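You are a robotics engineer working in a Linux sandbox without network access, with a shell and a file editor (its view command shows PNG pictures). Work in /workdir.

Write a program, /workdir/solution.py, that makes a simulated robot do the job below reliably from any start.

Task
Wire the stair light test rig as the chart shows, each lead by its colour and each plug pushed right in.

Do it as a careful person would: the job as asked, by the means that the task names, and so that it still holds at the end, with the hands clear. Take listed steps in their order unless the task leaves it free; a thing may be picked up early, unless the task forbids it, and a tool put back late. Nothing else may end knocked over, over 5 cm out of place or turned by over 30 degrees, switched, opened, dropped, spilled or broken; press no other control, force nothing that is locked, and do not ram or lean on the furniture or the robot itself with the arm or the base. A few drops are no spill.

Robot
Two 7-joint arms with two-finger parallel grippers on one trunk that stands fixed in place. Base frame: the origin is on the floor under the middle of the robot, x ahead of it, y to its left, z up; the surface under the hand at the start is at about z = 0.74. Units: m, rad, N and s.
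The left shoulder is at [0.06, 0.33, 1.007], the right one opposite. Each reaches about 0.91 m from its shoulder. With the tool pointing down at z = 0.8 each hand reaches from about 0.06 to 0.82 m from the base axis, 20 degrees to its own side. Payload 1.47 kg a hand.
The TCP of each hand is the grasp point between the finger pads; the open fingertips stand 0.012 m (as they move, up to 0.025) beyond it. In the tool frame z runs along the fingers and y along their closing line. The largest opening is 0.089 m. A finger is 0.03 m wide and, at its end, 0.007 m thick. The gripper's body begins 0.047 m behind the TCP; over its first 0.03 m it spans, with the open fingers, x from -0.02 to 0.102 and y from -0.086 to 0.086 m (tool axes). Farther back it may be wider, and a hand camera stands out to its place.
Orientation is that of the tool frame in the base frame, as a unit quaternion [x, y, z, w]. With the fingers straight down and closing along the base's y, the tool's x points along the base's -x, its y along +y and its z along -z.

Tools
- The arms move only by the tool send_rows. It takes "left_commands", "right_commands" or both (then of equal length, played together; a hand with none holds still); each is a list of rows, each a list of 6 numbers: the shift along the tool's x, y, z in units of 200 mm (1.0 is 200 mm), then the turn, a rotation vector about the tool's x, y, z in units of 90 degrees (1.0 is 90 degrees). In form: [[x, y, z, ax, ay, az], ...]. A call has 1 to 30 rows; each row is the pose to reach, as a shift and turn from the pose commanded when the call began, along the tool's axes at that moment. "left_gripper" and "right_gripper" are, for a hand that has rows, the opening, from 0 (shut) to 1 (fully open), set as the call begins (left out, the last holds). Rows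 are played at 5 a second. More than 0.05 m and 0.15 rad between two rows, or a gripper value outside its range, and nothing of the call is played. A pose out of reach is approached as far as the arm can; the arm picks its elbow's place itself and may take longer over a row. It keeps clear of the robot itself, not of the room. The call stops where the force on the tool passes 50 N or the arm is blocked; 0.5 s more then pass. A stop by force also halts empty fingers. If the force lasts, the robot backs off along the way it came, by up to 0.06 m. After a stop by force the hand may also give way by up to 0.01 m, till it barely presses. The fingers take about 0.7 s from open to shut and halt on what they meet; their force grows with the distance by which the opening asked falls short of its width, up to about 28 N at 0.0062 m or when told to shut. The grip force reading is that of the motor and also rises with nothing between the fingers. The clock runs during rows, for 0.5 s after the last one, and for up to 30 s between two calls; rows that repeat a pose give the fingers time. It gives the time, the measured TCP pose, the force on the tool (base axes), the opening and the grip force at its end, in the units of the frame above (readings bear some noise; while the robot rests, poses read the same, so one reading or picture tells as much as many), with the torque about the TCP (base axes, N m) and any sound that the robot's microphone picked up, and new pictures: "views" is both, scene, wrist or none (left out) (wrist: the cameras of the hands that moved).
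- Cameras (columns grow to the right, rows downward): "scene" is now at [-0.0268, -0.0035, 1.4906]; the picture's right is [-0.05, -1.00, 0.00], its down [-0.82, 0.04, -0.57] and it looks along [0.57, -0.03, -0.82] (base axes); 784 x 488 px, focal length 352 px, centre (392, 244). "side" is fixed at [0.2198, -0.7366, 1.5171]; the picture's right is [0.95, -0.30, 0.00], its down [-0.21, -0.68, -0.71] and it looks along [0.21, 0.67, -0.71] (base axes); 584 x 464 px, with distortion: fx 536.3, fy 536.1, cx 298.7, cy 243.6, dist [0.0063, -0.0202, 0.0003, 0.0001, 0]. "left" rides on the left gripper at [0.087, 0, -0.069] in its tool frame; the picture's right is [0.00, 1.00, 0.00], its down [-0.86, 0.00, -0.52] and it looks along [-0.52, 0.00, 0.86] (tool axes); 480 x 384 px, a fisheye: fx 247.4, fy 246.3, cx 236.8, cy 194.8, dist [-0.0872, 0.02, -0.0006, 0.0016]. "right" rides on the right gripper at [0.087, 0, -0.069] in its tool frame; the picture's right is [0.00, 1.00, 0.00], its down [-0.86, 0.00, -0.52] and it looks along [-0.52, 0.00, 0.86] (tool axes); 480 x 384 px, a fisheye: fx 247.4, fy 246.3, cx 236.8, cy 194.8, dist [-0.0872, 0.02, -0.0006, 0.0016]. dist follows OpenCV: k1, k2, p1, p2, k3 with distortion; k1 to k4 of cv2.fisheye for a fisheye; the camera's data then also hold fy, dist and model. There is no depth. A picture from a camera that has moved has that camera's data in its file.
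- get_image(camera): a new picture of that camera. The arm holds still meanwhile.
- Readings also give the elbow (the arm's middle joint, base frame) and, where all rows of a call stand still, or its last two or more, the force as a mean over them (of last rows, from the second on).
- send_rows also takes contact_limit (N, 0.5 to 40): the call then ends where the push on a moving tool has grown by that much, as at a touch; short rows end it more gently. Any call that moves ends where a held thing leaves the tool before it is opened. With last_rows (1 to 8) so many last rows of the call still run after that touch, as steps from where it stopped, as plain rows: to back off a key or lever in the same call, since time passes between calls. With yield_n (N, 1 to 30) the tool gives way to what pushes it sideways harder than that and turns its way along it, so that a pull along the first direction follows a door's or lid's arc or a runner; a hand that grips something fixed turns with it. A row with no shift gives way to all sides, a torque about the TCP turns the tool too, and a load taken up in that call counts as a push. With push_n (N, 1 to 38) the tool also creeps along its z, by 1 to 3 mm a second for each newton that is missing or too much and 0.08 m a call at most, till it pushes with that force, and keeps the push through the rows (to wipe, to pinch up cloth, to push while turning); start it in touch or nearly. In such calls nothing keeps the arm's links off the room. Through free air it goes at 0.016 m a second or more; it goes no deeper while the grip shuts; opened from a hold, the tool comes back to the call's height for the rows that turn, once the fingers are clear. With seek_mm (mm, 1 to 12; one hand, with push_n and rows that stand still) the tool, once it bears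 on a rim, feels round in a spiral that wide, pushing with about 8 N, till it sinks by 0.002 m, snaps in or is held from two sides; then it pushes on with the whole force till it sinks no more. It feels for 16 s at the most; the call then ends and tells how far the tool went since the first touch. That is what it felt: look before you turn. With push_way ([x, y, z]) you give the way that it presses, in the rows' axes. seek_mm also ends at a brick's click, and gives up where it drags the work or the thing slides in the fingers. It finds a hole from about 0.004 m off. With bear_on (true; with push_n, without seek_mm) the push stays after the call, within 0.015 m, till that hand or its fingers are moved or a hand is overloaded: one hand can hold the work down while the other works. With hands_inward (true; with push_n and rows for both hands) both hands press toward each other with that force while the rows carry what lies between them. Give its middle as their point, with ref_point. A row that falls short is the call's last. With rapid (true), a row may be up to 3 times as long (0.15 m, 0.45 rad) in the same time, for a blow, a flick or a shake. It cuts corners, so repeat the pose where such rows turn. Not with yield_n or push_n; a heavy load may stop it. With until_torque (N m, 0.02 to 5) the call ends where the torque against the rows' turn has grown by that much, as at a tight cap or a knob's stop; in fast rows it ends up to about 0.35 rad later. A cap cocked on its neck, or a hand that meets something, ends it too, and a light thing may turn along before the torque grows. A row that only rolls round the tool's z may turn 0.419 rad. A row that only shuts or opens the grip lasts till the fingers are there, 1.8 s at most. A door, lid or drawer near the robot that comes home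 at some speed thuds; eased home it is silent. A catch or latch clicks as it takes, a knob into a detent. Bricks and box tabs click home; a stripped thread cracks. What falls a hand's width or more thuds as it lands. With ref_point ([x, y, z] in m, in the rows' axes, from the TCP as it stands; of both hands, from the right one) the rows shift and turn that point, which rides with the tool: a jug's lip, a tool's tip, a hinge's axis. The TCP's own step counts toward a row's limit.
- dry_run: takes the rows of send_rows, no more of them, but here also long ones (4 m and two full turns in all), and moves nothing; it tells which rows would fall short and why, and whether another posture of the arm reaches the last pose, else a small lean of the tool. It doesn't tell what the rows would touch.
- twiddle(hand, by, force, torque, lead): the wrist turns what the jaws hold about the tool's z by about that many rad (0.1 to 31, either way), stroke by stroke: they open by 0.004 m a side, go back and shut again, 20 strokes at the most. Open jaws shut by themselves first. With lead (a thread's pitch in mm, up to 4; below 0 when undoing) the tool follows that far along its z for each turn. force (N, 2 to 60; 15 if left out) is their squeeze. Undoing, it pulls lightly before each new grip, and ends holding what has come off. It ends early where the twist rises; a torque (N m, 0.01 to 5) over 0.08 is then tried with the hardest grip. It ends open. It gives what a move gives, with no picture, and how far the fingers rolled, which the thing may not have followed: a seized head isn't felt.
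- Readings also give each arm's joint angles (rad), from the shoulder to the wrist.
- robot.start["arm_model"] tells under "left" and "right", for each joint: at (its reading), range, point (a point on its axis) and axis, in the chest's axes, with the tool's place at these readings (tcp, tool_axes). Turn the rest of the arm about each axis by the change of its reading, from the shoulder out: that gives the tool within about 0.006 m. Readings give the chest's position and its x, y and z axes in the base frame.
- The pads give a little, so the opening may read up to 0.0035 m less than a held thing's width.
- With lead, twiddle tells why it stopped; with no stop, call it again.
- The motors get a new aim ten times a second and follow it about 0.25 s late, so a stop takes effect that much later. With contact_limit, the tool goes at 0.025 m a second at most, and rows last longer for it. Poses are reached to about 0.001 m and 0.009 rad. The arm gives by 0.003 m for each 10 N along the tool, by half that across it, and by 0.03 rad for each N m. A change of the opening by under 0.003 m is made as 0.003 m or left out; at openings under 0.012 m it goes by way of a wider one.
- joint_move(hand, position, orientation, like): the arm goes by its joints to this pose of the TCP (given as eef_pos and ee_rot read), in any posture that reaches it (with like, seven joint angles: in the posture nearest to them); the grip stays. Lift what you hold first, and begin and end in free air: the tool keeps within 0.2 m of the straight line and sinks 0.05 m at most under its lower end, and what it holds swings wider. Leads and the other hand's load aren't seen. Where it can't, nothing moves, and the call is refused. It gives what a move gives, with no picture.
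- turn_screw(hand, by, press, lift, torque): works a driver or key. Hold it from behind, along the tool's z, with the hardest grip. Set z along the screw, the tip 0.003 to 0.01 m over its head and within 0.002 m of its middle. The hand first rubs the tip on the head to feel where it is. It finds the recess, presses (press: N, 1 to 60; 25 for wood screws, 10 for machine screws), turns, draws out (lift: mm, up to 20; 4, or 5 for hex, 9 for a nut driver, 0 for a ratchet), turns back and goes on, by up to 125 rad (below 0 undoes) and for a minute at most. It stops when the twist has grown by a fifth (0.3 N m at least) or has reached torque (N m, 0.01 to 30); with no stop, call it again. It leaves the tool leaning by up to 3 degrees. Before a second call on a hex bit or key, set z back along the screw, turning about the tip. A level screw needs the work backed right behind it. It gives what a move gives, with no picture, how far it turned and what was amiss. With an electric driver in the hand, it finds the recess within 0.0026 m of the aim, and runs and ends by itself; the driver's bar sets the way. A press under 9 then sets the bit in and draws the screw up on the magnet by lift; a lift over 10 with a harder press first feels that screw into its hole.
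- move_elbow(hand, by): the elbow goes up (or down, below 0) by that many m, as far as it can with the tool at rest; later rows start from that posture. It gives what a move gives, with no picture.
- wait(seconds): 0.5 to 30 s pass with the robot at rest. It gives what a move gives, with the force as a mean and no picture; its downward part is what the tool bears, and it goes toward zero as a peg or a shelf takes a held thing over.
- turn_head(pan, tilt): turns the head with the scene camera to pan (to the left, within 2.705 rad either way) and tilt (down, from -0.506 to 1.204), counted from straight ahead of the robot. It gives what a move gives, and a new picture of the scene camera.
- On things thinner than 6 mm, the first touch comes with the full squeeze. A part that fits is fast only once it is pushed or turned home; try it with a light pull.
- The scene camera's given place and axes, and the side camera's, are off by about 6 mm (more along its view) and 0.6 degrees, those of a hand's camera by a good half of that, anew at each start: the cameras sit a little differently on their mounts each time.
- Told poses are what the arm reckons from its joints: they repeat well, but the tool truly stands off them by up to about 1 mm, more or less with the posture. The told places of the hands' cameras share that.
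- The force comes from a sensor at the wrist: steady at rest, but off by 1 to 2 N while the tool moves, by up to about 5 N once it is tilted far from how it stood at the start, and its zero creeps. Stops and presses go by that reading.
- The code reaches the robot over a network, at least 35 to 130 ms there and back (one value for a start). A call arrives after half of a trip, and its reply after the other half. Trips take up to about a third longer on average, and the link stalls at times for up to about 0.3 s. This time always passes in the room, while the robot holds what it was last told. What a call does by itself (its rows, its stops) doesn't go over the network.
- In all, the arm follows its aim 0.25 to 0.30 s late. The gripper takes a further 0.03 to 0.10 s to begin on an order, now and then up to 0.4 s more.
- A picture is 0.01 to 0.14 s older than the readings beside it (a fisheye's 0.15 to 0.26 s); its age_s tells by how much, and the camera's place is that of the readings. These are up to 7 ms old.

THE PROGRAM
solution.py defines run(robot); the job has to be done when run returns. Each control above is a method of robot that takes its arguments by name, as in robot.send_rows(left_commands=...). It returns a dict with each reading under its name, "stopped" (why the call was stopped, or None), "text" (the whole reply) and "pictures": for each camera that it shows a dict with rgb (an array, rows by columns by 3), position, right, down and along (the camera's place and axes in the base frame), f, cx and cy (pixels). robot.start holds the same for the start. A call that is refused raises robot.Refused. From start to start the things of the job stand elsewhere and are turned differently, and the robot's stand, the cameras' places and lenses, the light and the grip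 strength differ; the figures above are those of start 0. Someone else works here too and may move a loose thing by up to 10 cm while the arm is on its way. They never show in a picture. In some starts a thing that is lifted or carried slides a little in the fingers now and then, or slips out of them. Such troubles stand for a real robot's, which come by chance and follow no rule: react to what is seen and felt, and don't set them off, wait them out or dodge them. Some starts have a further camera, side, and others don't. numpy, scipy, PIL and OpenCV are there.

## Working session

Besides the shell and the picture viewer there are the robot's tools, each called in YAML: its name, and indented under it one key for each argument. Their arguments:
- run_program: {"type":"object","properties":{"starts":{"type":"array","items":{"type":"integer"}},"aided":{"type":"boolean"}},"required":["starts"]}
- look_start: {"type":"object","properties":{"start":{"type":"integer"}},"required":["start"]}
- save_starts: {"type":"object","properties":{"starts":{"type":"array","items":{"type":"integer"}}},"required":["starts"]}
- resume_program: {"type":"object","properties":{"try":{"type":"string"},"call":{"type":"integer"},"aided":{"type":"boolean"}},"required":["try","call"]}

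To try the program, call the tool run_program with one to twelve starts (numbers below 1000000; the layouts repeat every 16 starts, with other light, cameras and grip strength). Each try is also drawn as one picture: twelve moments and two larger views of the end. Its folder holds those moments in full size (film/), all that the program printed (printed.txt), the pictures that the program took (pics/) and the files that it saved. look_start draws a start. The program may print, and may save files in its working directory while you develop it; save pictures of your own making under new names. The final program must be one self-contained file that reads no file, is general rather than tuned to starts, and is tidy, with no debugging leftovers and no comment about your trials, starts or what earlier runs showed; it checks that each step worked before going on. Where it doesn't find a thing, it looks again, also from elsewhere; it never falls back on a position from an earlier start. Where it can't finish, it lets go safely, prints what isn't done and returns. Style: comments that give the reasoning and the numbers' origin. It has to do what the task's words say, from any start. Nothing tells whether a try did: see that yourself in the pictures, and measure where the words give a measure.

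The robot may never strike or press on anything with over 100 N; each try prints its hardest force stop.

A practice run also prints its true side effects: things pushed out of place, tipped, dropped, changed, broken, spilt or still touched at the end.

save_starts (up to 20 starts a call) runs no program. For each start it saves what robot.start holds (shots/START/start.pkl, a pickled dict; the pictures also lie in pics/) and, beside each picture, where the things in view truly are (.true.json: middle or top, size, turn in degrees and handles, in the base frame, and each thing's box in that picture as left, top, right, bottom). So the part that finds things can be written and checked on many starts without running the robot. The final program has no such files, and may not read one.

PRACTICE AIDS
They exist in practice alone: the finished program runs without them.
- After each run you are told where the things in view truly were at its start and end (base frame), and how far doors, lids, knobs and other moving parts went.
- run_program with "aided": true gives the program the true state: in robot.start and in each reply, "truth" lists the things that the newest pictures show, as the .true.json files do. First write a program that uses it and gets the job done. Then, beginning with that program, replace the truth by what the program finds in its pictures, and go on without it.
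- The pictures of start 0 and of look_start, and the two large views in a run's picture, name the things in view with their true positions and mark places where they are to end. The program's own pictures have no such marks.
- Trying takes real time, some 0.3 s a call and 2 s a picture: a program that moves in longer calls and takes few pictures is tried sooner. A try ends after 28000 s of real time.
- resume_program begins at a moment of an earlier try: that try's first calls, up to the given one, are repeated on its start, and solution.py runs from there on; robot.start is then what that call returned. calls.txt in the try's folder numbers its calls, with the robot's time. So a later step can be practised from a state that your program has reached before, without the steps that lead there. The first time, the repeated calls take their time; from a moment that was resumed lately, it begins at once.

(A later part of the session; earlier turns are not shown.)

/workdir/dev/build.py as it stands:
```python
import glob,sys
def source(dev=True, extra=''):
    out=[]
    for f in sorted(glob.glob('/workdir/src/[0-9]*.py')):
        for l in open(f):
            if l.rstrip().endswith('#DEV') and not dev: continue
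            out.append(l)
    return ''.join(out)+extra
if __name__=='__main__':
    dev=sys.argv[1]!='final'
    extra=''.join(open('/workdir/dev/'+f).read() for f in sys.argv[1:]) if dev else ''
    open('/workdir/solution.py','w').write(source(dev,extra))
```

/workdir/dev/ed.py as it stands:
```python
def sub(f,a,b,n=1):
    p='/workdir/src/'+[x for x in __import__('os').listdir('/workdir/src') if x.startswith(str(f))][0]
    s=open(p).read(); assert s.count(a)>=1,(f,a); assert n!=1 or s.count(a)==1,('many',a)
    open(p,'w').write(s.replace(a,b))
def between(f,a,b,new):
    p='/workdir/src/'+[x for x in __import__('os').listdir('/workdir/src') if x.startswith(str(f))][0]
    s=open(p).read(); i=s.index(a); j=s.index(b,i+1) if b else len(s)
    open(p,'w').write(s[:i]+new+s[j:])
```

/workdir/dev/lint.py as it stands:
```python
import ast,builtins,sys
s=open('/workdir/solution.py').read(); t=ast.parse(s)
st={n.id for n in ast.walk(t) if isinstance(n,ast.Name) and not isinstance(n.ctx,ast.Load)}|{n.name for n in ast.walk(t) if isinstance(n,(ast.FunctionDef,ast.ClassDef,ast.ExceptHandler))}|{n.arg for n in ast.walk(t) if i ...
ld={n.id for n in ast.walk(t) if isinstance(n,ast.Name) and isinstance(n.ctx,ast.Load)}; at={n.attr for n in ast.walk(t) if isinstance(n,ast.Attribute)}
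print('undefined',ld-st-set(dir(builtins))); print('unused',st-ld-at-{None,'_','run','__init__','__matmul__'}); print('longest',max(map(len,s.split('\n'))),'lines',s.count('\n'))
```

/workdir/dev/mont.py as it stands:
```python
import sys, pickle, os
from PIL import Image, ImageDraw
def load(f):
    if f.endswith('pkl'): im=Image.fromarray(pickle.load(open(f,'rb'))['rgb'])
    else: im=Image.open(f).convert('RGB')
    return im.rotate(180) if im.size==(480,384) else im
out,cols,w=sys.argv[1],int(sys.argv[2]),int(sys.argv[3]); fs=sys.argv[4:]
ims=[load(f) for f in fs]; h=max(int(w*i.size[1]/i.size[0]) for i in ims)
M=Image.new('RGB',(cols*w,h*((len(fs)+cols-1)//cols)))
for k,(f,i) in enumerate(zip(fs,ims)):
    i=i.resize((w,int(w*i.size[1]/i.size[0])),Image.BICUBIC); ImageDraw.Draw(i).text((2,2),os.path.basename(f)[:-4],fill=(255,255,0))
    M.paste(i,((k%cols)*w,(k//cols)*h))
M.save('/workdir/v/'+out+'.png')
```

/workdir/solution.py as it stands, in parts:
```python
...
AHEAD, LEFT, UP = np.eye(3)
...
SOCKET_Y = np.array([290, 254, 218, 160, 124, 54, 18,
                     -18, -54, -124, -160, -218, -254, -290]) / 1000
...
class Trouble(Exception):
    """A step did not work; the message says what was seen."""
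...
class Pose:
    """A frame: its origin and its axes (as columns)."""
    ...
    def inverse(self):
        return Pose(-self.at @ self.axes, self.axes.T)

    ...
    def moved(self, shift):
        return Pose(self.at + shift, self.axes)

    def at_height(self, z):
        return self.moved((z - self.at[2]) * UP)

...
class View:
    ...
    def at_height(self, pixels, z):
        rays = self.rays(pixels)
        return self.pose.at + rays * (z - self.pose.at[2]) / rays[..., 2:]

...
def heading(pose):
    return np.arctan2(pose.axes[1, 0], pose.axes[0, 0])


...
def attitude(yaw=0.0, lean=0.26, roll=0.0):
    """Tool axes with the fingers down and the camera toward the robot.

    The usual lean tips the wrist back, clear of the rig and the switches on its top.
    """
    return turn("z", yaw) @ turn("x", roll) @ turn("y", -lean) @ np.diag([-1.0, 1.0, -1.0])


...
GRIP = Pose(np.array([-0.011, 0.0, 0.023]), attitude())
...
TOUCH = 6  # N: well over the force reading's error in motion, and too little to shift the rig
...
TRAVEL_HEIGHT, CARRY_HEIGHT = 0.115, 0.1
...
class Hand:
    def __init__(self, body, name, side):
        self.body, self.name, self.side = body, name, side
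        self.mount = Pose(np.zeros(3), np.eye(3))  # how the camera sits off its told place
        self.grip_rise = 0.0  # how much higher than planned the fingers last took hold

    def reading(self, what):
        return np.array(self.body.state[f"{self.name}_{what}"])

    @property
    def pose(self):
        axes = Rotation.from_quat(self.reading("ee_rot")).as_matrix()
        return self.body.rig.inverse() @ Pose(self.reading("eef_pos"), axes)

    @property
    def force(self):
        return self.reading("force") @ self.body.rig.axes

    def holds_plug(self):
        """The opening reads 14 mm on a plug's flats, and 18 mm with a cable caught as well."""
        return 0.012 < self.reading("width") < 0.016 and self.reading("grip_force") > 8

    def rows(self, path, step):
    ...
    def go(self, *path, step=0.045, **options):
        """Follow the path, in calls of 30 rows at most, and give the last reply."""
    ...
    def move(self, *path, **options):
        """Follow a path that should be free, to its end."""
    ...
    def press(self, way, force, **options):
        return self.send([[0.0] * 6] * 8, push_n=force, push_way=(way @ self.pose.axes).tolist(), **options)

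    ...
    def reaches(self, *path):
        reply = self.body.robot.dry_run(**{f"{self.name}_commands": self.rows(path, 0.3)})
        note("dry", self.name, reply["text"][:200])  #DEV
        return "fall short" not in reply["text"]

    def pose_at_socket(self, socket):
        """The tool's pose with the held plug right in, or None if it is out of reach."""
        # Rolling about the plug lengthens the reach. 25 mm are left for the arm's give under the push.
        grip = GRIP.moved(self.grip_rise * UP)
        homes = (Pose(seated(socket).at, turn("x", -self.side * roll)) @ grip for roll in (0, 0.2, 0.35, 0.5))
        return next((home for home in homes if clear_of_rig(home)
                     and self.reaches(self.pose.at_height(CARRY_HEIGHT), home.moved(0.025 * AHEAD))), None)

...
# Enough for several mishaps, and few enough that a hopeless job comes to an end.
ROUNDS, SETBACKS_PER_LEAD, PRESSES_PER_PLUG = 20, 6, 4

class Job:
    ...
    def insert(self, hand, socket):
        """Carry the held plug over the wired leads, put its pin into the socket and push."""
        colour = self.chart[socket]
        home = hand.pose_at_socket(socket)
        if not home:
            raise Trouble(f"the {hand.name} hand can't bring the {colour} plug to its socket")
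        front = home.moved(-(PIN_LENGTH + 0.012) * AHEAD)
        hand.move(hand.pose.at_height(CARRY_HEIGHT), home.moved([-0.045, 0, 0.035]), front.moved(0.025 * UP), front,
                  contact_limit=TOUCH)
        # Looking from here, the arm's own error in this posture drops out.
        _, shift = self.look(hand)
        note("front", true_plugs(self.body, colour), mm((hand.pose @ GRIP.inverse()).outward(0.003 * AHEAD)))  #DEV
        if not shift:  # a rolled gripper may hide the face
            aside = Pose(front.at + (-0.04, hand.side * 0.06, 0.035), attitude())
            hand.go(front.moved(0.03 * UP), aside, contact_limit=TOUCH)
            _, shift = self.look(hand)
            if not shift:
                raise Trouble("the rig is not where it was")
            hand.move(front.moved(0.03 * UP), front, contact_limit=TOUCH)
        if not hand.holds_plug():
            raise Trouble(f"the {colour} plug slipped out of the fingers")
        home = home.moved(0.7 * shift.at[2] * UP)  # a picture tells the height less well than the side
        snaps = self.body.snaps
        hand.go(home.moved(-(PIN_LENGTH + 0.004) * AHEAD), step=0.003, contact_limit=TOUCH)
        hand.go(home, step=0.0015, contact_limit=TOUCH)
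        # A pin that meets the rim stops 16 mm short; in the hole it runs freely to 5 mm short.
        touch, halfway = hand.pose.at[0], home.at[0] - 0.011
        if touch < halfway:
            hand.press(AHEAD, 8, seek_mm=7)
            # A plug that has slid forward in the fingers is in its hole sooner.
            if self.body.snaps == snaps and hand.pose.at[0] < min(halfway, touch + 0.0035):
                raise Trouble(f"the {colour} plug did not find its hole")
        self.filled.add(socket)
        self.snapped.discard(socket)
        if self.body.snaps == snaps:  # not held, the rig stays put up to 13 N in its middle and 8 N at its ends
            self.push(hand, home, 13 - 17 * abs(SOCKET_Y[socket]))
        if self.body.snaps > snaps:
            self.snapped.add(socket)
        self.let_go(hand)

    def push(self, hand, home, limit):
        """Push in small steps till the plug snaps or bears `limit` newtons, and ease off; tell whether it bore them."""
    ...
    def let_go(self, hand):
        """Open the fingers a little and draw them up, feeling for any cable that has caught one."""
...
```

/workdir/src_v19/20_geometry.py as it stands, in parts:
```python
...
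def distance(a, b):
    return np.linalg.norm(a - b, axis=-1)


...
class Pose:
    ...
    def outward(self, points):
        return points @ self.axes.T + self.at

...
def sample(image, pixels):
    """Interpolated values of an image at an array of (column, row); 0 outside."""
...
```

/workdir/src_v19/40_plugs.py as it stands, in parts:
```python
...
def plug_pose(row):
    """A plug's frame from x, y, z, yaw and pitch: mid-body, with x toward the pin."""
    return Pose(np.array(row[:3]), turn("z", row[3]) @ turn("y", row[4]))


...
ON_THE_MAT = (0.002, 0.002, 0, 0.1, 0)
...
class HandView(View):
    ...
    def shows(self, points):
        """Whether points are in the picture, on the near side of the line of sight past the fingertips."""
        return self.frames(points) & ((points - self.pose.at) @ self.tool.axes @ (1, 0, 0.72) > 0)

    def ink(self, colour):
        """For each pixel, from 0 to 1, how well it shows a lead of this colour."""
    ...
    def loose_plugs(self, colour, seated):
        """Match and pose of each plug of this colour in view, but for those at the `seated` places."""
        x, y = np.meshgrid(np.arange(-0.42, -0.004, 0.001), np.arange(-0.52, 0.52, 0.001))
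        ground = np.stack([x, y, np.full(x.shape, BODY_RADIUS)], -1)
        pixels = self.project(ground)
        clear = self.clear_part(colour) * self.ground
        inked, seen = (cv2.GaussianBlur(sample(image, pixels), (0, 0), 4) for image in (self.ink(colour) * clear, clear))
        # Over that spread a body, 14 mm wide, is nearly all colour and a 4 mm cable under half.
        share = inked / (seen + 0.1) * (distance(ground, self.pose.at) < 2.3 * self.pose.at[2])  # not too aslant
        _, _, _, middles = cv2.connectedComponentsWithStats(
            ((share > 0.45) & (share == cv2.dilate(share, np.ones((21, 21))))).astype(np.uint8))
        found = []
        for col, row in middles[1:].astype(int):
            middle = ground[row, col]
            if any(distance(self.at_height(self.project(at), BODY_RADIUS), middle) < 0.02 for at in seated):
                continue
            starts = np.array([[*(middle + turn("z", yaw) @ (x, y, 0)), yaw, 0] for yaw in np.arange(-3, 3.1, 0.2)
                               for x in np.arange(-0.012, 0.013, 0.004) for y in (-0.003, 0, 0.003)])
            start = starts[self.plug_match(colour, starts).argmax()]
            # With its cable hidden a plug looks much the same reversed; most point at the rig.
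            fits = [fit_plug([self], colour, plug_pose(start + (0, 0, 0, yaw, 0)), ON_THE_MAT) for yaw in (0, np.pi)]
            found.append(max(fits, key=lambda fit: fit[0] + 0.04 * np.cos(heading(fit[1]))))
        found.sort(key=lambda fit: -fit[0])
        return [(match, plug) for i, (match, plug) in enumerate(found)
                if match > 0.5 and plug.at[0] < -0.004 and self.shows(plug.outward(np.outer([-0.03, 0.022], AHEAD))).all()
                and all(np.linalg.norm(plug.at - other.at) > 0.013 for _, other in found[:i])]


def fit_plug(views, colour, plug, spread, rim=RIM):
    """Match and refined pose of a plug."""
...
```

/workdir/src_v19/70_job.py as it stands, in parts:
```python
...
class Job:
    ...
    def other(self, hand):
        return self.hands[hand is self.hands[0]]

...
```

View /workdir/v/a.png

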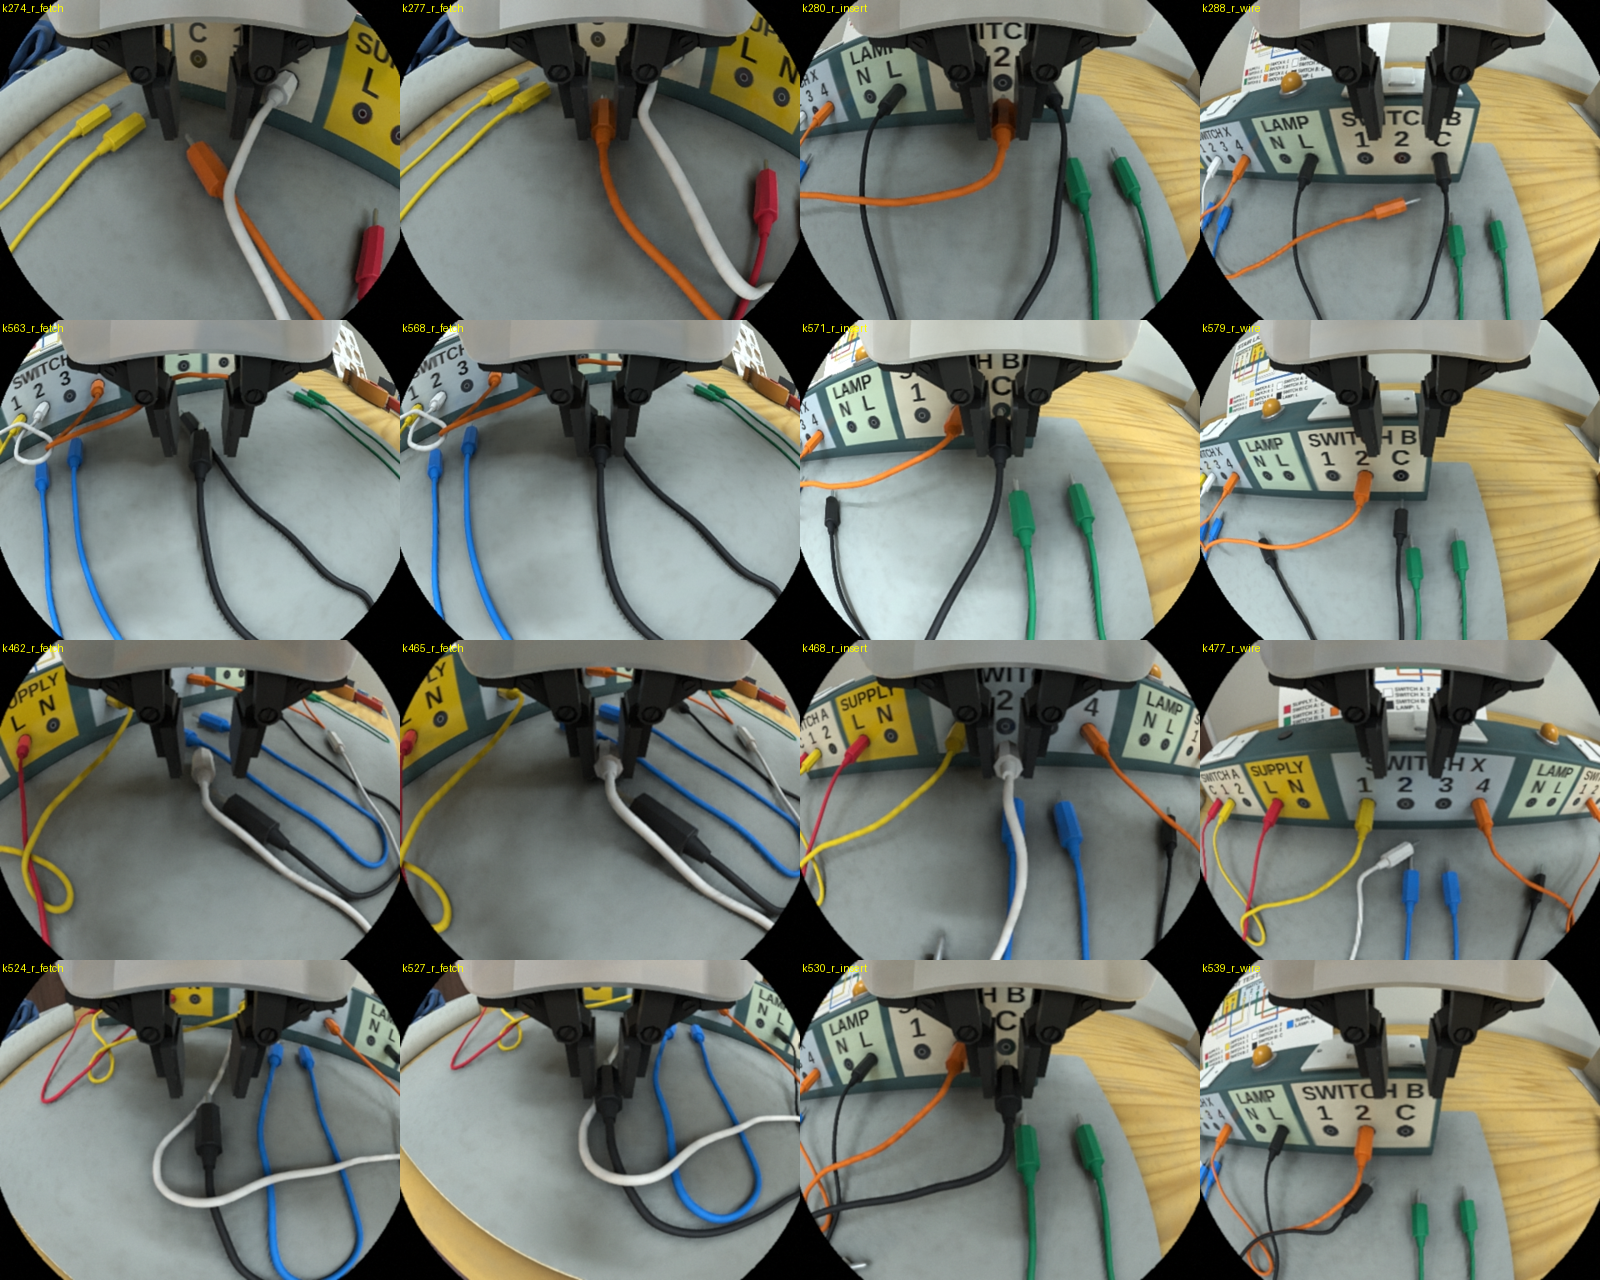

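```bash
cd /workdir; cat > dev/touch.py <<'E'
import re,sys,glob
import numpy as np
for d in sorted(sum([glob.glob('/workdir/runs/'+a) for a in sys.argv[1:]],[])):
    L=open(d+'/log.txt').read().split('\n'); out=[]
    for i,l in enumerate(L):
        if '# front' in l:
            seq=[]
            for p in L[i+1:i+40]:
                if '=====' in p or 'TROUBLE' in p or '# done' in p: end=p; break
                seq.append(p)
            ins=[p for p in seq if re.search(r' insert<\w+ +[LR] n=1[2-6] ',p)]
            if not ins: continue
            x=float(re.search(r'at=\[([^\]]*)\]',ins[-1]).group(1).split()[0])+27
            tag=('s' if 'snap' in ins[-1] else '')+('K' if any('seek' in p for p in seq) else '')+('!' if 'TROUBLE' in end else '')
            out.append(f'{x:.0f}{tag}')
    print(d.split('/')[-1],' '.join(out))
E
python3 dev/touch.py '015_*' '016_*' '017_*' '019_*' '020_*'; grep -h "seek_mm" runs/0[12]*/log.txt | sed -E 's/^.*at=/at=/; s/ r=.*q=\[[^]]*\]//' | cut -c1-330 | tail -22
```

```text
015_start0 
015_start12 
015_start7 
015_start9 
016_start128 -4 -9 -10 -10 -3 -12K -13K -11 -10 -14K
016_start130 -10 -8 -10 -4 -10 -16K -5 -6 -11 -10 -4 -6 -10 -10
016_start139 -3 -16K -10 -10 -4 -11K -6 -6 -9 -3 -11K -8 -11K -10
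016_start143 -10 -13K -3 -10 -9 -8 -5 -10 -9 -10 -8 -12K -4 -13K
017_start132 -4 -10 -9 -5 -10 -7 -6 -14K -10 -11 -3 -3 -7 -5
017_start135 -10 -9 -9 -9 -2 -9 -16K -14K -4 -11 -4 -10 -12K -12K
017_start140 -9 -7 -3 -3 -3 -13K -18K -8 -14K -11K -9 -4 -9 -4
017_start144 -10 -15K -5 -9 -10 -7 -13K -15K -15K -3 -9 -3 -9 -11
019_start145 -11K -2 -11 -4 -12K -3 -14K -10 -12K! -9 -12K -15K
019_start152 -4 -16K -3 -4 -3 -12K! -8 -12K -4 -10 -8 -10 -16K -3 -6
019_start158 -8 -9 -10 -3 -7 -9 -11K -11K -16K -10 -11K -9 -12K -6
019_start160 -6 -11 -3 -12K -9 -2 -12K -12K -9 -10 -11K -11K -13K -10
020_start145 -15K -15K -2 -4 -3 -11! -2 -18K -4 -12K -3 -9 -9 -11 -10
020_start163 -8 -3 -10 -8 -11 -2 -12K -12K -8 -10 -9 -9 -1 -12K
020_start165 -5 -7 -12K -12K -3 -4 -18K -4 -11! -11 -13K -6 -9 -14K -17K
020_start166 -5 -14K -2 -3 -6 -11 -6! -2 0! -10 -4 -10 -6 -5
at=[-30.5 123.2 65.2] {'push_n': 8, 'seek_mm': 7} stopped in row 8 (left hand): it sank and bears again, or is held from two sides; the commanded pose is now the measured one the left tool went since the first touch: [0.0067, -0.0006, 0.0005] | stopped in row 8 (left hand): it sank and bears again, or is held from two sides; the
at=[-32.1 -217.2 65.8] {'push_n': 8, 'seek_mm': 7} stopped in row 8 (right hand): it sank and bears again, or is held from two sides; the commanded pose is now the measured one the right tool went since the first touch: [0.006, 0.0, 0.0006] | stopped in row 8 (right hand): it sank and bears again, or is held from two sides; the 
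at=[-32. -159.9 65.1] {'push_n': 8, 'seek_mm': 7} stopped in row 8 (right hand): it sank and bears again, or is held from two sides; the commanded pose is now the measured one the right tool went since the first touch: [0.0061, -0.0001, 0.0005] | stopped in row 8 (right hand): it sank and bears again, or is held from two sides; 
at=[-31.2 290.2 65.3] {'push_n': 8, 'seek_mm': 7} stopped in row 8 (left hand): it sank and bears again, or is held from two sides; the commanded pose is now the measured one the left tool went since the first touch: [0.0069, -0.0002, 0.0009] | stopped in row 8 (left hand): it sank and bears again, or is held from two sides; the
at=[-31.6 160.6 65.8] {'push_n': 8, 'seek_mm': 7} stopped in row 8 (left hand): it sank and bears again, or is held from two sides; the commanded pose is now the measured one the left tool went since the first touch: [0.007, 0.0004, 0.0008] | stopped in row 8 (left hand): it sank and bears again, or is held from two sides; the c
at=[-32.8 124.2 65.5] {'push_n': 8, 'seek_mm': 7} stopped in row 8 (right hand): it sank and bears again, or is held from two sides; the commanded pose is now the measured one the right tool went since the first touch: [0.0054, 0.0003, 0.0] | stopped in row 8 (right hand): it sank and bears again, or is held from two sides; the 
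at=[-29.8 -124.2 66.1] {'push_n': 8, 'seek_mm': 7} stopped in row 8 (right hand): it sank and bears again, or is held from two sides; the commanded pose is now the measured one the right tool went since the first touch: [0.0069, 0.0, 0.0017] | stopped in row 8 (right hand): it sank and bears again, or is held from two sides; the
at=[-25.6 -214.6 67.3] {'push_n': 8, 'seek_mm': 7} stopped in row 8 (right hand): it sank and bears again, or is held from two sides; the commanded pose is now the measured one the right tool went since the first touch: [0.0099, 0.0014, 0.0016] | stopped in row 8 (right hand): it sank and bears again, or is held from two sides; 
at=[-30.5 17.7 66.4] {'push_n': 8, 'seek_mm': 7} stopped in row 8 (right hand): it sank and bears again, or is held from two sides; the commanded pose is now the measured one the right tool went since the first touch: [0.0096, -0.0002, 0.0008] | stopped in row 8 (right hand): it sank and bears again, or is held from two sides; t
at=[-31.6 217.6 65.6] {'push_n': 8, 'seek_mm': 7} stopped in row 8 (left hand): it sank and bears again, or is held from two sides; the commanded pose is now the measured one the left tool went since the first touch: [0.0062, 0.0, 0.0003] | stopped in row 8 (left hand): it sank and bears again, or is held from two sides; the com
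at=[-32.9 290.4 65.5] {'push_n': 8, 'seek_mm': 7} stopped in row 8 (left hand): it sank and bears again, or is held from two sides; the commanded pose is now the measured one the left tool went since the first touch: [0.0117, 0.0002, 0.0012] | stopped in row 8 (left hand): it sank and bears again, or is held from two sides; the 
at=[-31.6 254. 65.7] {'push_n': 8, 'seek_mm': 7} stopped in row 8 (left hand): it sank and bears again, or is held from two sides; the commanded pose is now the measured one the left tool went since the first touch: [0.006, -0.0004, 0.0006] | stopped in row 8 (left hand): it sank and bears again, or is held from two sides; the c
at=[-31.3 290.2 65.8] {'push_n': 8, 'seek_mm': 7} stopped in row 8 (left hand): it sank and bears again, or is held from two sides; the commanded pose is now the measured one the left tool went since the first touch: [0.0065, 0.0001, 0.0007] | stopped in row 8 (left hand): it sank and bears again, or is held from two sides; the 
at=[-30.6 161.8 66.6] {'push_n': 8, 'seek_mm': 7}  the left tool went since the first touch: [0.0073, 0.0016, 0.0019]
at=[-31.5 -18. 65.5] {'push_n': 8, 'seek_mm': 7} stopped in row 8 (right hand): it sank and bears again, or is held from two sides; the commanded pose is now the measured one the right tool went since the first touch: [0.0064, -0.0002, 0.0007] | stopped in row 8 (right hand): it sank and bears again, or is held from two sides; t
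at=[-30.3 291.6 65.5] {'push_n': 8, 'seek_mm': 7} stopped in row 8 (left hand): it sank and bears again, or is held from two sides; the commanded pose is now the measured one the left tool went since the first touch: [0.0069, 0.0014, 0.0002] | stopped in row 8 (left hand): it sank and bears again, or is held from two sides; the 
at=[-32.8 160.1 64.8] {'push_n': 8, 'seek_mm': 7} stopped in row 8 (left hand): it sank and bears again, or is held from two sides; the commanded pose is now the measured one the left tool went since the first touch: [0.0058, -0.0002, 0.0003] | stopped in row 8 (left hand): it sank and bears again, or is held from two sides; the
at=[-32.6 18.1 65.6] {'push_n': 8, 'seek_mm': 7} stopped in row 8 (right hand): it sank and bears again, or is held from two sides; the commanded pose is now the measured one the right tool went since the first touch: [0.0075, 0.0, 0.0002] | stopped in row 8 (right hand): it sank and bears again, or is held from two sides; the c
at=[-28.7 123.6 67. ] {'push_n': 8, 'seek_mm': 7} stopped in row 8 (left hand): it sank and bears again, or is held from two sides; the commanded pose is now the measured one the left tool went since the first touch: [0.0078, -0.0001, 0.0008] | stopped in row 8 (left hand): it sank and bears again, or is held from two sides; the
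at=[-34.5 -217.6 66.5] {'push_n': 8, 'seek_mm': 7} stopped in row 8 (right hand): it sank and bears again, or is held from two sides; the commanded pose is now the measured one the right tool went since the first touch: [0.0026, 0.0003, 0.0002] | stopped in row 8 (right hand): it sank and bears again, or is held from two sides; 
at=[-38.2 -17.9 65.8] {'push_n': 8, 'seek_mm': 7} stopped in row 8 (right hand): it sank and bears again, or is held from two sides; the commanded pose is now the measured one the right tool went since the first touch: [0.0057, -0.0004, 0.0008] | stopped in row 8 (right hand): it sank and bears again, or is held from two sides; 
at=[-33.8 -253. 69.1] {'push_n': 8, 'seek_mm': 7} stopped in row 8 (right hand): it sank and bears again, or is held from two sides; the commanded pose is now the measured one the right tool went since the first touch: [0.0076, 0.0015, 0.0047] | stopped in row 8 (right hand): it sank and bears again, or is held from two sides; t
```

```bash
cd /workdir; dev/L 020_start145 870 897 170 | grep -v rig_shift; echo; dev/L 020_start165 1815 1857 175| grep -v "rig_shift\|park"; echo; dev/L 020_start165 1895 1929 175| grep -v "rig_shift\|park" | tail -14; f="$(dev/K 020_start145 870 899 | tail -3) $(dev/K 020_start165 1347 1375| tail -3)  $(dev/K 020_start145 540 574| tail -4|head -3) "; python3 dev/mont.py a 3 420 $f
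```

```text
 # ========= red [-74.8 134.2 6.5] 290.0
c457 t=844.4 park<fetch R n=8 at=[-77.2 -400.6 302.2] r=[0.037 0.256 -0.281] F=[-1.0 0.0 -0.6] w=24.1 q=[-1. 0.6 1.1 1.2 -0.6 1.6 -2.8] 
c458 t=847.3 sight_plug<fetch L n=11 at=[-83.8 193.9 115.4] r=[0. -0.003 -0.003] F=[-0.4 0.5 -0.3] w=0.0 q=[-0.4 0.6 0.9 1.8 -0.8 0.8 -2.3] 
 # found [(0.76 ([-75.6 129.5 7.  4.9 -0. ])) (0.72 ([-76.6 85.7 7.  16.  0. ]))] [([-72.4 128.9 8.4]) ([-72.7 84.9 8.4])]
c460 t=848.9 sight_plug<fetch L n=3 at=[-87.2 128.9 115.4] r=[-0.001 -0.001 0.007] F=[-0.6 0.2 -0.1] w=0.0 q=[-0.2 0.7 0.8 1.7 -0.8 0.9 -2.2] 
 # found [(0.75 ([-75.4 129.9 7.  0.7 0. ])) (0.75 ([-75.9 85.6 7.  4.  -0. ]))] [([-71.6 130.3 8.4]) ([-71.9 86.3 8.4])]
 # way in [ 8. -4. 0.]
 # landing [24. 0. 0.]
c462 t=850.3 fetch<wire L n=1 at=[-77.5 126.4 91.9] r=[-0.002 0.001 -0. ] F=[-0.4 0.4 -0.2] w=0.0 q=[-0.1 0.7 0.8 1.7 -0.9 0.8 -2.2] 
c463 t=853.7 fetch<wire L n=14 at=[-62.8 130.4 44.7] r=[-0.002 0.001 -0. ] F=[-0.3 0.4 -0.3] w=0.0 q=[-0.1 0.8 0.7 1.6 -0.9 0.8 -2.1] {cl6} 
c464 t=855.1 set_opening<fetch L n=2 at=[-62.8 130.3 44.7] r=[-0.004 0.001 -0.001] F=[-0.4 0.4 -0.3] w=28.0 q=[-0.1 0.8 0.7 1.6 -0.9 0.8 -2.1] 
 # low 0.83 [ 1.3 0.6 -0. -2.7 0. ]
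c466 t=858.8 reached<lower L n=14 at=[-86.3 130.3 30.4] r=[0.006 0.001 0.001] F=[-0.3 0.4 -0.3] w=28.0 q=[-0.1 0.8 0.7 1.7 -0.9 0.7 -2.1] {cl6} 
c467 t=859.9 set_opening<fetch L n=2 at=[-86.3 130.3 30.4] r=[0.006 0.001 0.001] F=[-0.6 0.4 -0.1] w=14.0 q=[-0.1 0.8 0.7 1.7 -0.9 0.7 -2.1] 
c469 t=861.6 fetch<wire L n=2 at=[-79. 125.4 46.1] r=[-0.004 -0.005 0.001] F=[-0.5 0.3 -0.6] w=14.0 q=[-0.1 0.8 0.7 1.7 -0.9 0.7 -2.1] {cl6} 
c470 t=870.0 insert<_chaotic L n=8 at=[-72. 254. 99.8] r=[-0.002 -0.003 0.004] F=[1.2 -2.4 -1.8] w=14.0 q=[-0.5 0.6 0.8 1.9 -0.8 0.7 -2.4] {cl6} stopped in row 6 (left ha
c471 t=879.0 wire<wire_all L n=7 at=[-80.6 126.4 30.2] r=[-0.002 -0.001 0.002] F=[-1.1 0.5 0.6] w=14.0 q=[-0.1 0.8 0.7 1.7 -0.9 0.7 -2.1] {cl(9.231098884280698)} 
 # TROUBLE stopped in row 6 (left hand): the force on the tool changed by as much as was asked; the commanded pose now lies on the row's line as far along as the tool got

 # front [([ -40.4 -217.6 43.3]) ([ -69.4 -348.6 8.3])] [ -41.1 -218.3 42.1]
c965 t=1837.0 insert<_chaotic R n=3 at=[-47. -218.9 65.5] r=[0.002 0.001 0.002] F=[-0.2 0.8 -0.6] w=14.0 q=[-0.9 1. 1.2 1.8 -1.3 1. -2.3] {cl6} 
c966 t=1839.0 insert<_chaotic R n=14 at=[-41.2 -217.9 65.8] r=[-0.001 -0.005 0.004] F=[-0.2 0.7 -1.0] w=14.0 q=[-0.9 1. 1.2 1.8 -1.3 1. -2.3] {cl6} stopped in row 7 (right han
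c967 t=1846.4 press<insert R n=8 at=[-34.5 -217.6 66.5] r=[-0.008 0.013 -0.003] F=[-0.8 0.8 -0.5] w=14.0 q=[-0.9 1. 1.2 1.8 -1.3 1. -2.4] {'push_n': 8 'seek_mm': 7} stopped in
c968 t=1847.3 push<insert R n=1 at=[-34.6 -217.7 66.3] r=[-0.001 0.009 -0.004] F=[-6.0 -0.7 -0.1] w=14.0 q=[-0.9 1. 1.2 1.8 -1.3 1. -2.4] 
c969 t=1848.1 push<insert R n=1 at=[-34.1 -217.9 66.1] r=[-0. 0.005 0.002] F=[-9.7 -0.9 1.0] w=14.0 q=[-0.9 1. 1.2 1.8 -1.3 1. -2.4] 
c970 t=1848.9 push<insert R n=1 at=[-34.3 -218.1 65.7] r=[0.004 -0.003 0.002] F=[-0.3 1.0 -1.2] w=14.0 q=[-0.9 1. 1.2 1.8 -1.3 1. -2.4] 
c971 t=1850.2 set_opening<let_go R n=2 at=[-34.2 -218. 66.1] r=[0.002 -0.013 0.002] F=[-0.3 0.6 -0.5] w=24.0 q=[-0.9 1. 1.2 1.8 -1.3 0.9 -2.4] 
c972 t=1853.6 let_go<insert R n=3 at=[-39.6 -217.4 135.4] r=[0.002 -0.013 0.002] F=[-0.1 0.8 -0.4] w=24.0 q=[-1. 0.9 1.3 1.8 -1.2 1. -2.4] {cl3.5} 
 # socket green 0.93 6.3
 # done False [([ -19.7 -217.4 43.3]) ([ -69.8 -349.4 8.3])]
 # ========= green press -218.0
c974 t=1854.8 press_home<wire_all R n=2 at=[-42.1 -218.2 144.8] r=[0.004 0.003 0.002] F=[0.0 0.5 -0.4] w=26.8 q=[-1. 0.9 1.3 1.8 -1.1 1.1 -2.4] 
 # socket green 0.91 6.3
c976 t=1856.1 press_home<wire_all R n=2 at=[-32.3 -218.5 94.4] r=[-0.006 0.001 -0. ] F=[0.1 0.6 -0.7] w=26.8 q=[-0.9 1. 1.2 1.8 -1.2 1. -2.4] 
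c977 t=1859.2 reached<lower R n=12 at=[-34. -217.2 60. ] r=[0.002 -0.001 0.001] F=[-0.2 0.5 -0.2] w=26.8 q=[-0.9 1. 1.2 1.8 -1.3 0.9 -2.4] {cl6} 
c978 t=1860.4 set_opening<press_home R n=2 at=[-34. -218.1 60.2] r=[0.002 -0.001 -0.001] F=[-0.9 -1.2 -0.4] w=14.0 q=[-0.9 1. 1.2 1.8 -1.3 0.9 -2.4] 
c979 t=1864.5 steady<press_home L n=13 at=[33.8 87. 145.1] r=[-0.016 -0.088 -0.346] F=[0.4 -0.5 0.2] w=0.0 q=[0. 1. 0.8 1.1 -0.8 1. -2.7] 
c980 t=1867.0 steady<press_home L n=11 at=[33.8 87.3 133.5] r=[-0.016 -0.086 -0.346] F=[-0.1 -0.2 1.2] w=0.0 q=[0. 1. 0.8 1.1 -0.8 1. -2.7] {cl4} stopped in row 9 (left hand):
c981 t=1869.2 press<steady L n=8 at=[31.8 88.1 133.8] r=[-0.026 -0.143 -0.35 ] F=[12.9 -5.2 27.1] w=0.0 q=[-0. 1. 0.8 1.2 -0.9 0.8 -2.6] {'push_n': 32 'bear_on': True} 
c982 t=1870.0 push<press_home R n=1 at=[-34. -218.1 60.3] r=[0.001 0.001 0.003] F=[-4.5 -0.3 0.4] w=14.0 q=[-0.9 1. 1.2 1.8 -1.3 1. -2.4] 
c983 t=1870.8 push<press_home R n=1 at=[-33.1 -218.1 60.3] r=[0.001 0.007 -0.006] F=[-6.4 0.2 -0.6] w=14.0 q=[-0.9 1. 1.2 1.8 -1.3 1. -2.4] 
c984 t=1871.7 push<press_home R n=1 at=[-31.3 -217.9 60.3] r=[-0.002 0.005 -0.002] F=[-7.2 0.2 -0.7] w=14.0 q=[-0.9 1. 1.2 1.8 -1.3 1. -2.4] 
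c985 t=1872.5 push<press_home R n=1 at=[-30.4 -218.1 60.2] r=[-0.001 -0.001 0.004] F=[-10.4 -1.4 -0.2] w=14.0 q=[-0.9 1. 1.2 1.8 -1.3 1. -2.4] 
c986 t=1873.3 push<press_home R n=1 at=[-29.9 -218.1 60.3] r=[-0.001 0.001 0.004] F=[-12.7 -1.6 0.6] w=14.0 q=[-0.9 1. 1.2 1.8 -1.3 1. -2.4] 
c987 t=1874.2 push<press_home R n=1 at=[-29.3 -217.7 60.4] r=[-0.004 0.009 -0. ] F=[-17.7 -0.8 0.4] w=14.0 q=[-0.9 1. 1.2 1.7 -1.3 1. -2.4] 
c988 t=1875.0 push<press_home R n=1 at=[-28.6 -217.9 59.8] r=[0.002 -0.003 -0.001] F=[-18.4 -0.4 -0.5] w=14.0 q=[-0.9 1. 1.2 1.8 -1.3 1. -2.4] 
c989 t=1875.8 push<press_home R n=1 at=[-28.2 -217.8 60. ] r=[0. 0.001 -0.002] F=[-23.2 -0.9 1.0] w=14.0 q=[-0.9 1. 1.2 1.7 -1.3 1. -2.4] 
c990 t=1876.6 push<press_home R n=1 at=[-28.1 -217.8 60. ] r=[-0. 0.003 0. ] F=[-26.8 -1.2 0.7] w=14.0 q=[-0.9 1. 1.2 1.7 -1.3 1. -2.4] 
c991 t=1877.5 push<press_home R n=1 at=[-28.3 -217.8 59.5] r=[0.004 -0.013 -0.001] F=[-4.6 1.5 -0.4] w=14.0 q=[-0.9 1. 1.2 1.8 -1.3 0.9 -2.4] 
c994 t=1884.5 set_opening<let_go R n=2 at=[-28.3 -217.8 59.5] r=[0.004 -0.013 -0.001] F=[-0.1 0.4 -0.4] w=23.6 q=[-0.9 1. 1.2 1.8 -1.3 0.9 -2.4] 
c995 t=1888.2 let_go<press_home R n=3 at=[-31. -219.4 136.6] r=[0.004 -0.021 -0.001] F=[0.0 -0.1 -0.8] w=24.0 q=[-0.9 0.9 1.3 1.8 -1.1 1. -2.4] {cl3.5} 
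 # socket green 0.9 1.5
 # TROUBLE the green plug did not snap home

c1018 t=1929.1 steady<press_home L n=11 at=[32.4 87.4 133.4] r=[-0.018 -0.088 -0.348] F=[-0.1 0.0 1.0] w=0.0 q=[0. 1. 0.7 1.1 -0.8 0.9 -2.7] {cl4} stopped in row 9 (left hand)
c1019 t=1931.3 press<steady L n=8 at=[31.1 88. 133.7] r=[-0.03 -0.143 -0.346] F=[14.1 -5.7 27.4] w=0.0 q=[-0. 0.9 0.7 1.2 -0.8 0.8 -2.6] {'push_n': 32 'bear_on': True} 
c1020 t=1932.2 push<press_home R n=1 at=[-60.2 -218.3 60.1] r=[-0.001 0.003 0.001] F=[-3.5 0.0 0.2] w=6.8 q=[-0.9 1. 1.2 1.9 -1.3 0.9 -2.3] 
c1021 t=1933.1 push<press_home R n=1 at=[-60.1 -218. 60. ] r=[-0.002 0.007 0.001] F=[-8.4 -1.0 1.4] w=6.8 q=[-0.9 1. 1.2 1.9 -1.3 0.9 -2.3] 
c1022 t=1933.9 push<press_home R n=1 at=[-60.2 -217.5 59.4] r=[0.003 0.003 -0.006] F=[-11.9 0.3 0.1] w=6.8 q=[-0.9 1. 1.2 1.9 -1.3 0.9 -2.3] 
c1023 t=1934.7 push<press_home R n=1 at=[-60.1 -217.7 59.3] r=[-0.001 0.005 0.003] F=[-16.6 -0.9 0.9] w=6.8 q=[-0.9 1. 1.2 1.9 -1.3 0.9 -2.3] 
c1024 t=1935.5 push<press_home R n=1 at=[-59.8 -217.7 59.1] r=[-0.001 0.011 0.005] F=[-20.3 -0.7 0.6] w=6.8 q=[-0.9 1. 1.2 1.9 -1.3 0.9 -2.3] 
c1025 t=1936.4 push<press_home R n=1 at=[-56.6 -217.6 59.5] r=[0.001 -0.001 0.002] F=[-16.5 0.4 -1.4] w=6.8 q=[-0.9 1. 1.2 1.9 -1.3 0.9 -2.3] 
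c1026 t=1937.2 push<press_home R n=1 at=[-55.1 -217.1 59.5] r=[-0.002 -0.003 -0.005] F=[-19.5 -0.1 -0.8] w=6.8 q=[-0.9 1. 1.2 1.9 -1.3 0.9 -2.3] heard: snap
c1027 t=1938.0 push<press_home R n=1 at=[-55.3 -217.3 59.2] r=[0. -0.019 -0.005] F=[-4.3 1.2 -2.2] w=6.8 q=[-0.9 1. 1.2 1.9 -1.3 0.9 -2.3] 
c1031 t=1945.6 set_opening<let_go R n=2 at=[-55.3 -217.4 59.3] r=[0. -0.019 -0.007] F=[-0.3 0.8 -0.6] w=23.6 q=[-0.9 1. 1.2 1.9 -1.3 0.9 -2.3] 
c1032 t=1951.9 let_go<press_home R n=4 at=[-59.6 -218.3 202.2] r=[0. -0.029 -0.005] F=[0.1 0.4 -0.8] w=24.0 q=[-1.1 0.8 1.5 1.8 -1. 1.1 -2.5] {cl3.5} 
 # socket green 0.83 -2.1
 # ========= green [ -72.7 -351.6 3.7] -18.0
```

View /workdir/v/a.png

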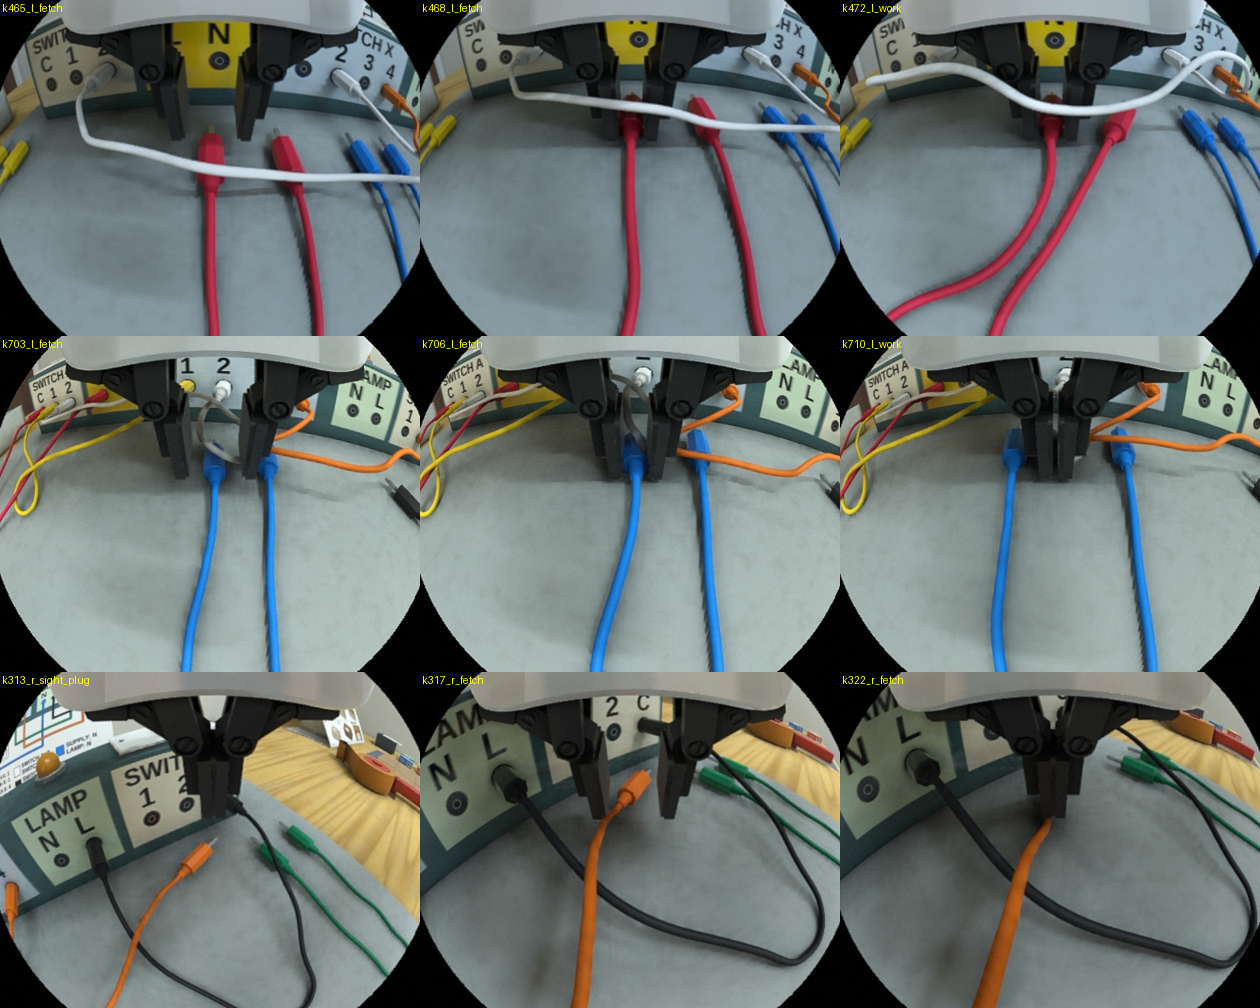

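```bash
cd /workdir/dev; python3 - <<'E'
from ed import *
between('70','        # A pin that meets the rim stops','        if self.body.snaps > snaps:\n            self.snapped.add(socket)\n        self.let_go(hand)','''        # A pin that meets the rim stops 16 mm short; in the hole it runs to 5 mm short.
        for on_rim in (hand.pose.at[0] < home.at[0] - 0.011, True):
            if on_rim and self.body.snaps == snaps:
                hand.press(AHEAD, 8, seek_mm=7)
            if self.body.snaps == snaps:  # not held, the rig stays put up to 13 N in its middle and 8 N at its ends
                self.push(hand, home, 13 - 17 * abs(SOCKET_Y[socket]))
            if self.body.snaps > snaps or hand.pin_caught():
                break
        else:
            raise Trouble(f"the {colour} plug did not find its hole")
        self.filled.add(socket)
        self.snapped.discard(socket)
''')
sub('50','''    @property
    def shoulder(self):''','''    def pin_caught(self):
        """Whether the held plug resists a move aside by more than its pin's play, as it does only in a hole."""
        here = self.pose
        return bool(self.go(here.moved(0.003 * LEFT), here, step=0.0005, contact_limit=TOUCH / 2)["stopped"])

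    @property
    def shoulder(self):''')
sub('50','''    def pose_at_socket(self, socket):''','''    @property
    def lifted(self):
        """The pose straight up over the leads, turned back a little in case the wrist is at its end."""
        return Pose(self.pose.at_height(CARRY_HEIGHT).at, attitude(0.7 * heading(self.pose @ GRIP.inverse())))

    def pose_at_socket(self, socket):''')
sub('50','self.reaches(self.pose.at_height(CARRY_HEIGHT), home','self.reaches(self.lifted, home')
sub('70','''        hand.move(hand.pose.at_height(CARRY_HEIGHT), home.moved([-0.045, 0, 0.035]), front.moved(0.025 * UP), front,
                  contact_limit=TOUCH)''','''        hand.move(hand.lifted, home.moved([-0.045, 0, 0.035]), front.moved(0.025 * UP), front, contact_limit=TOUCH)''')
sub('70','= 20, 6, 4','= 30, 9, 4')
E
python3 build.py final && python3 lint.py; awk 'length>120{print FILENAME": "FNR": "length}' ../solution.py; grep -n ".\{121,\}" ../solution.py
```

```text
undefined set()
unused set()
longest 125 lines 1529
../solution.py: 605: 125
../solution.py: 613: 121
../solution.py: 631: 122
605:        return max((fit_plug([self], colour, pose, ON_THE_MAT) for pose in (plug, plug_pose(start))), key=lambda fit: fit[0])
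613:        inked, seen = (cv2.GaussianBlur(sample(image, pixels), (0, 0), 4) for image in (self.ink(colour) * clear, clear))
631:                if match > 0.5 and plug.at[0] < -0.004 and self.shows(plug.outward(np.outer([-0.03, 0.022], AHEAD))).all()
```

```bash
cd /workdir/dev; python3 - <<'E'
from ed import *
sub('40','''        return max((fit_plug([self], colour, pose, ON_THE_MAT) for pose in (plug, plug_pose(start))), key=lambda fit: fit[0])''',
'''        fits = [fit_plug([self], colour, pose, ON_THE_MAT) for pose in (plug, plug_pose(start))]
        return max(fits, key=lambda fit: fit[0])''')
sub('40','''        inked, seen = (cv2.GaussianBlur(sample(image, pixels), (0, 0), 4) for image in (self.ink(colour) * clear, clear))''',
'''        inked, seen = (cv2.GaussianBlur(sample(clear * ink, pixels), (0, 0), 4) for ink in (self.ink(colour), 1))''')
sub('40','''        return [(match, plug) for i, (match, plug) in enumerate(found)
                if match > 0.5 and plug.at[0] < -0.004 and self.shows(plug.outward(np.outer([-0.03, 0.022], AHEAD))).all()
                and all(np.linalg.norm(plug.at - other.at) > 0.013 for _, other in found[:i])]''',
'''        return [(match, plug) for i, (match, plug) in enumerate(found) if match > 0.5 and plug.at[0] < -0.004
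                and self.shows(plug.outward(np.outer([-0.03, 0.022], AHEAD))).all()
                and all(distance(plug.at, other.at) > 0.013 for _, other in found[:i])]''')
E
python3 build.py final && python3 lint.py; python3 build.py log.py
```

```text
undefined set()
unused set()
longest 120 lines 1530
```

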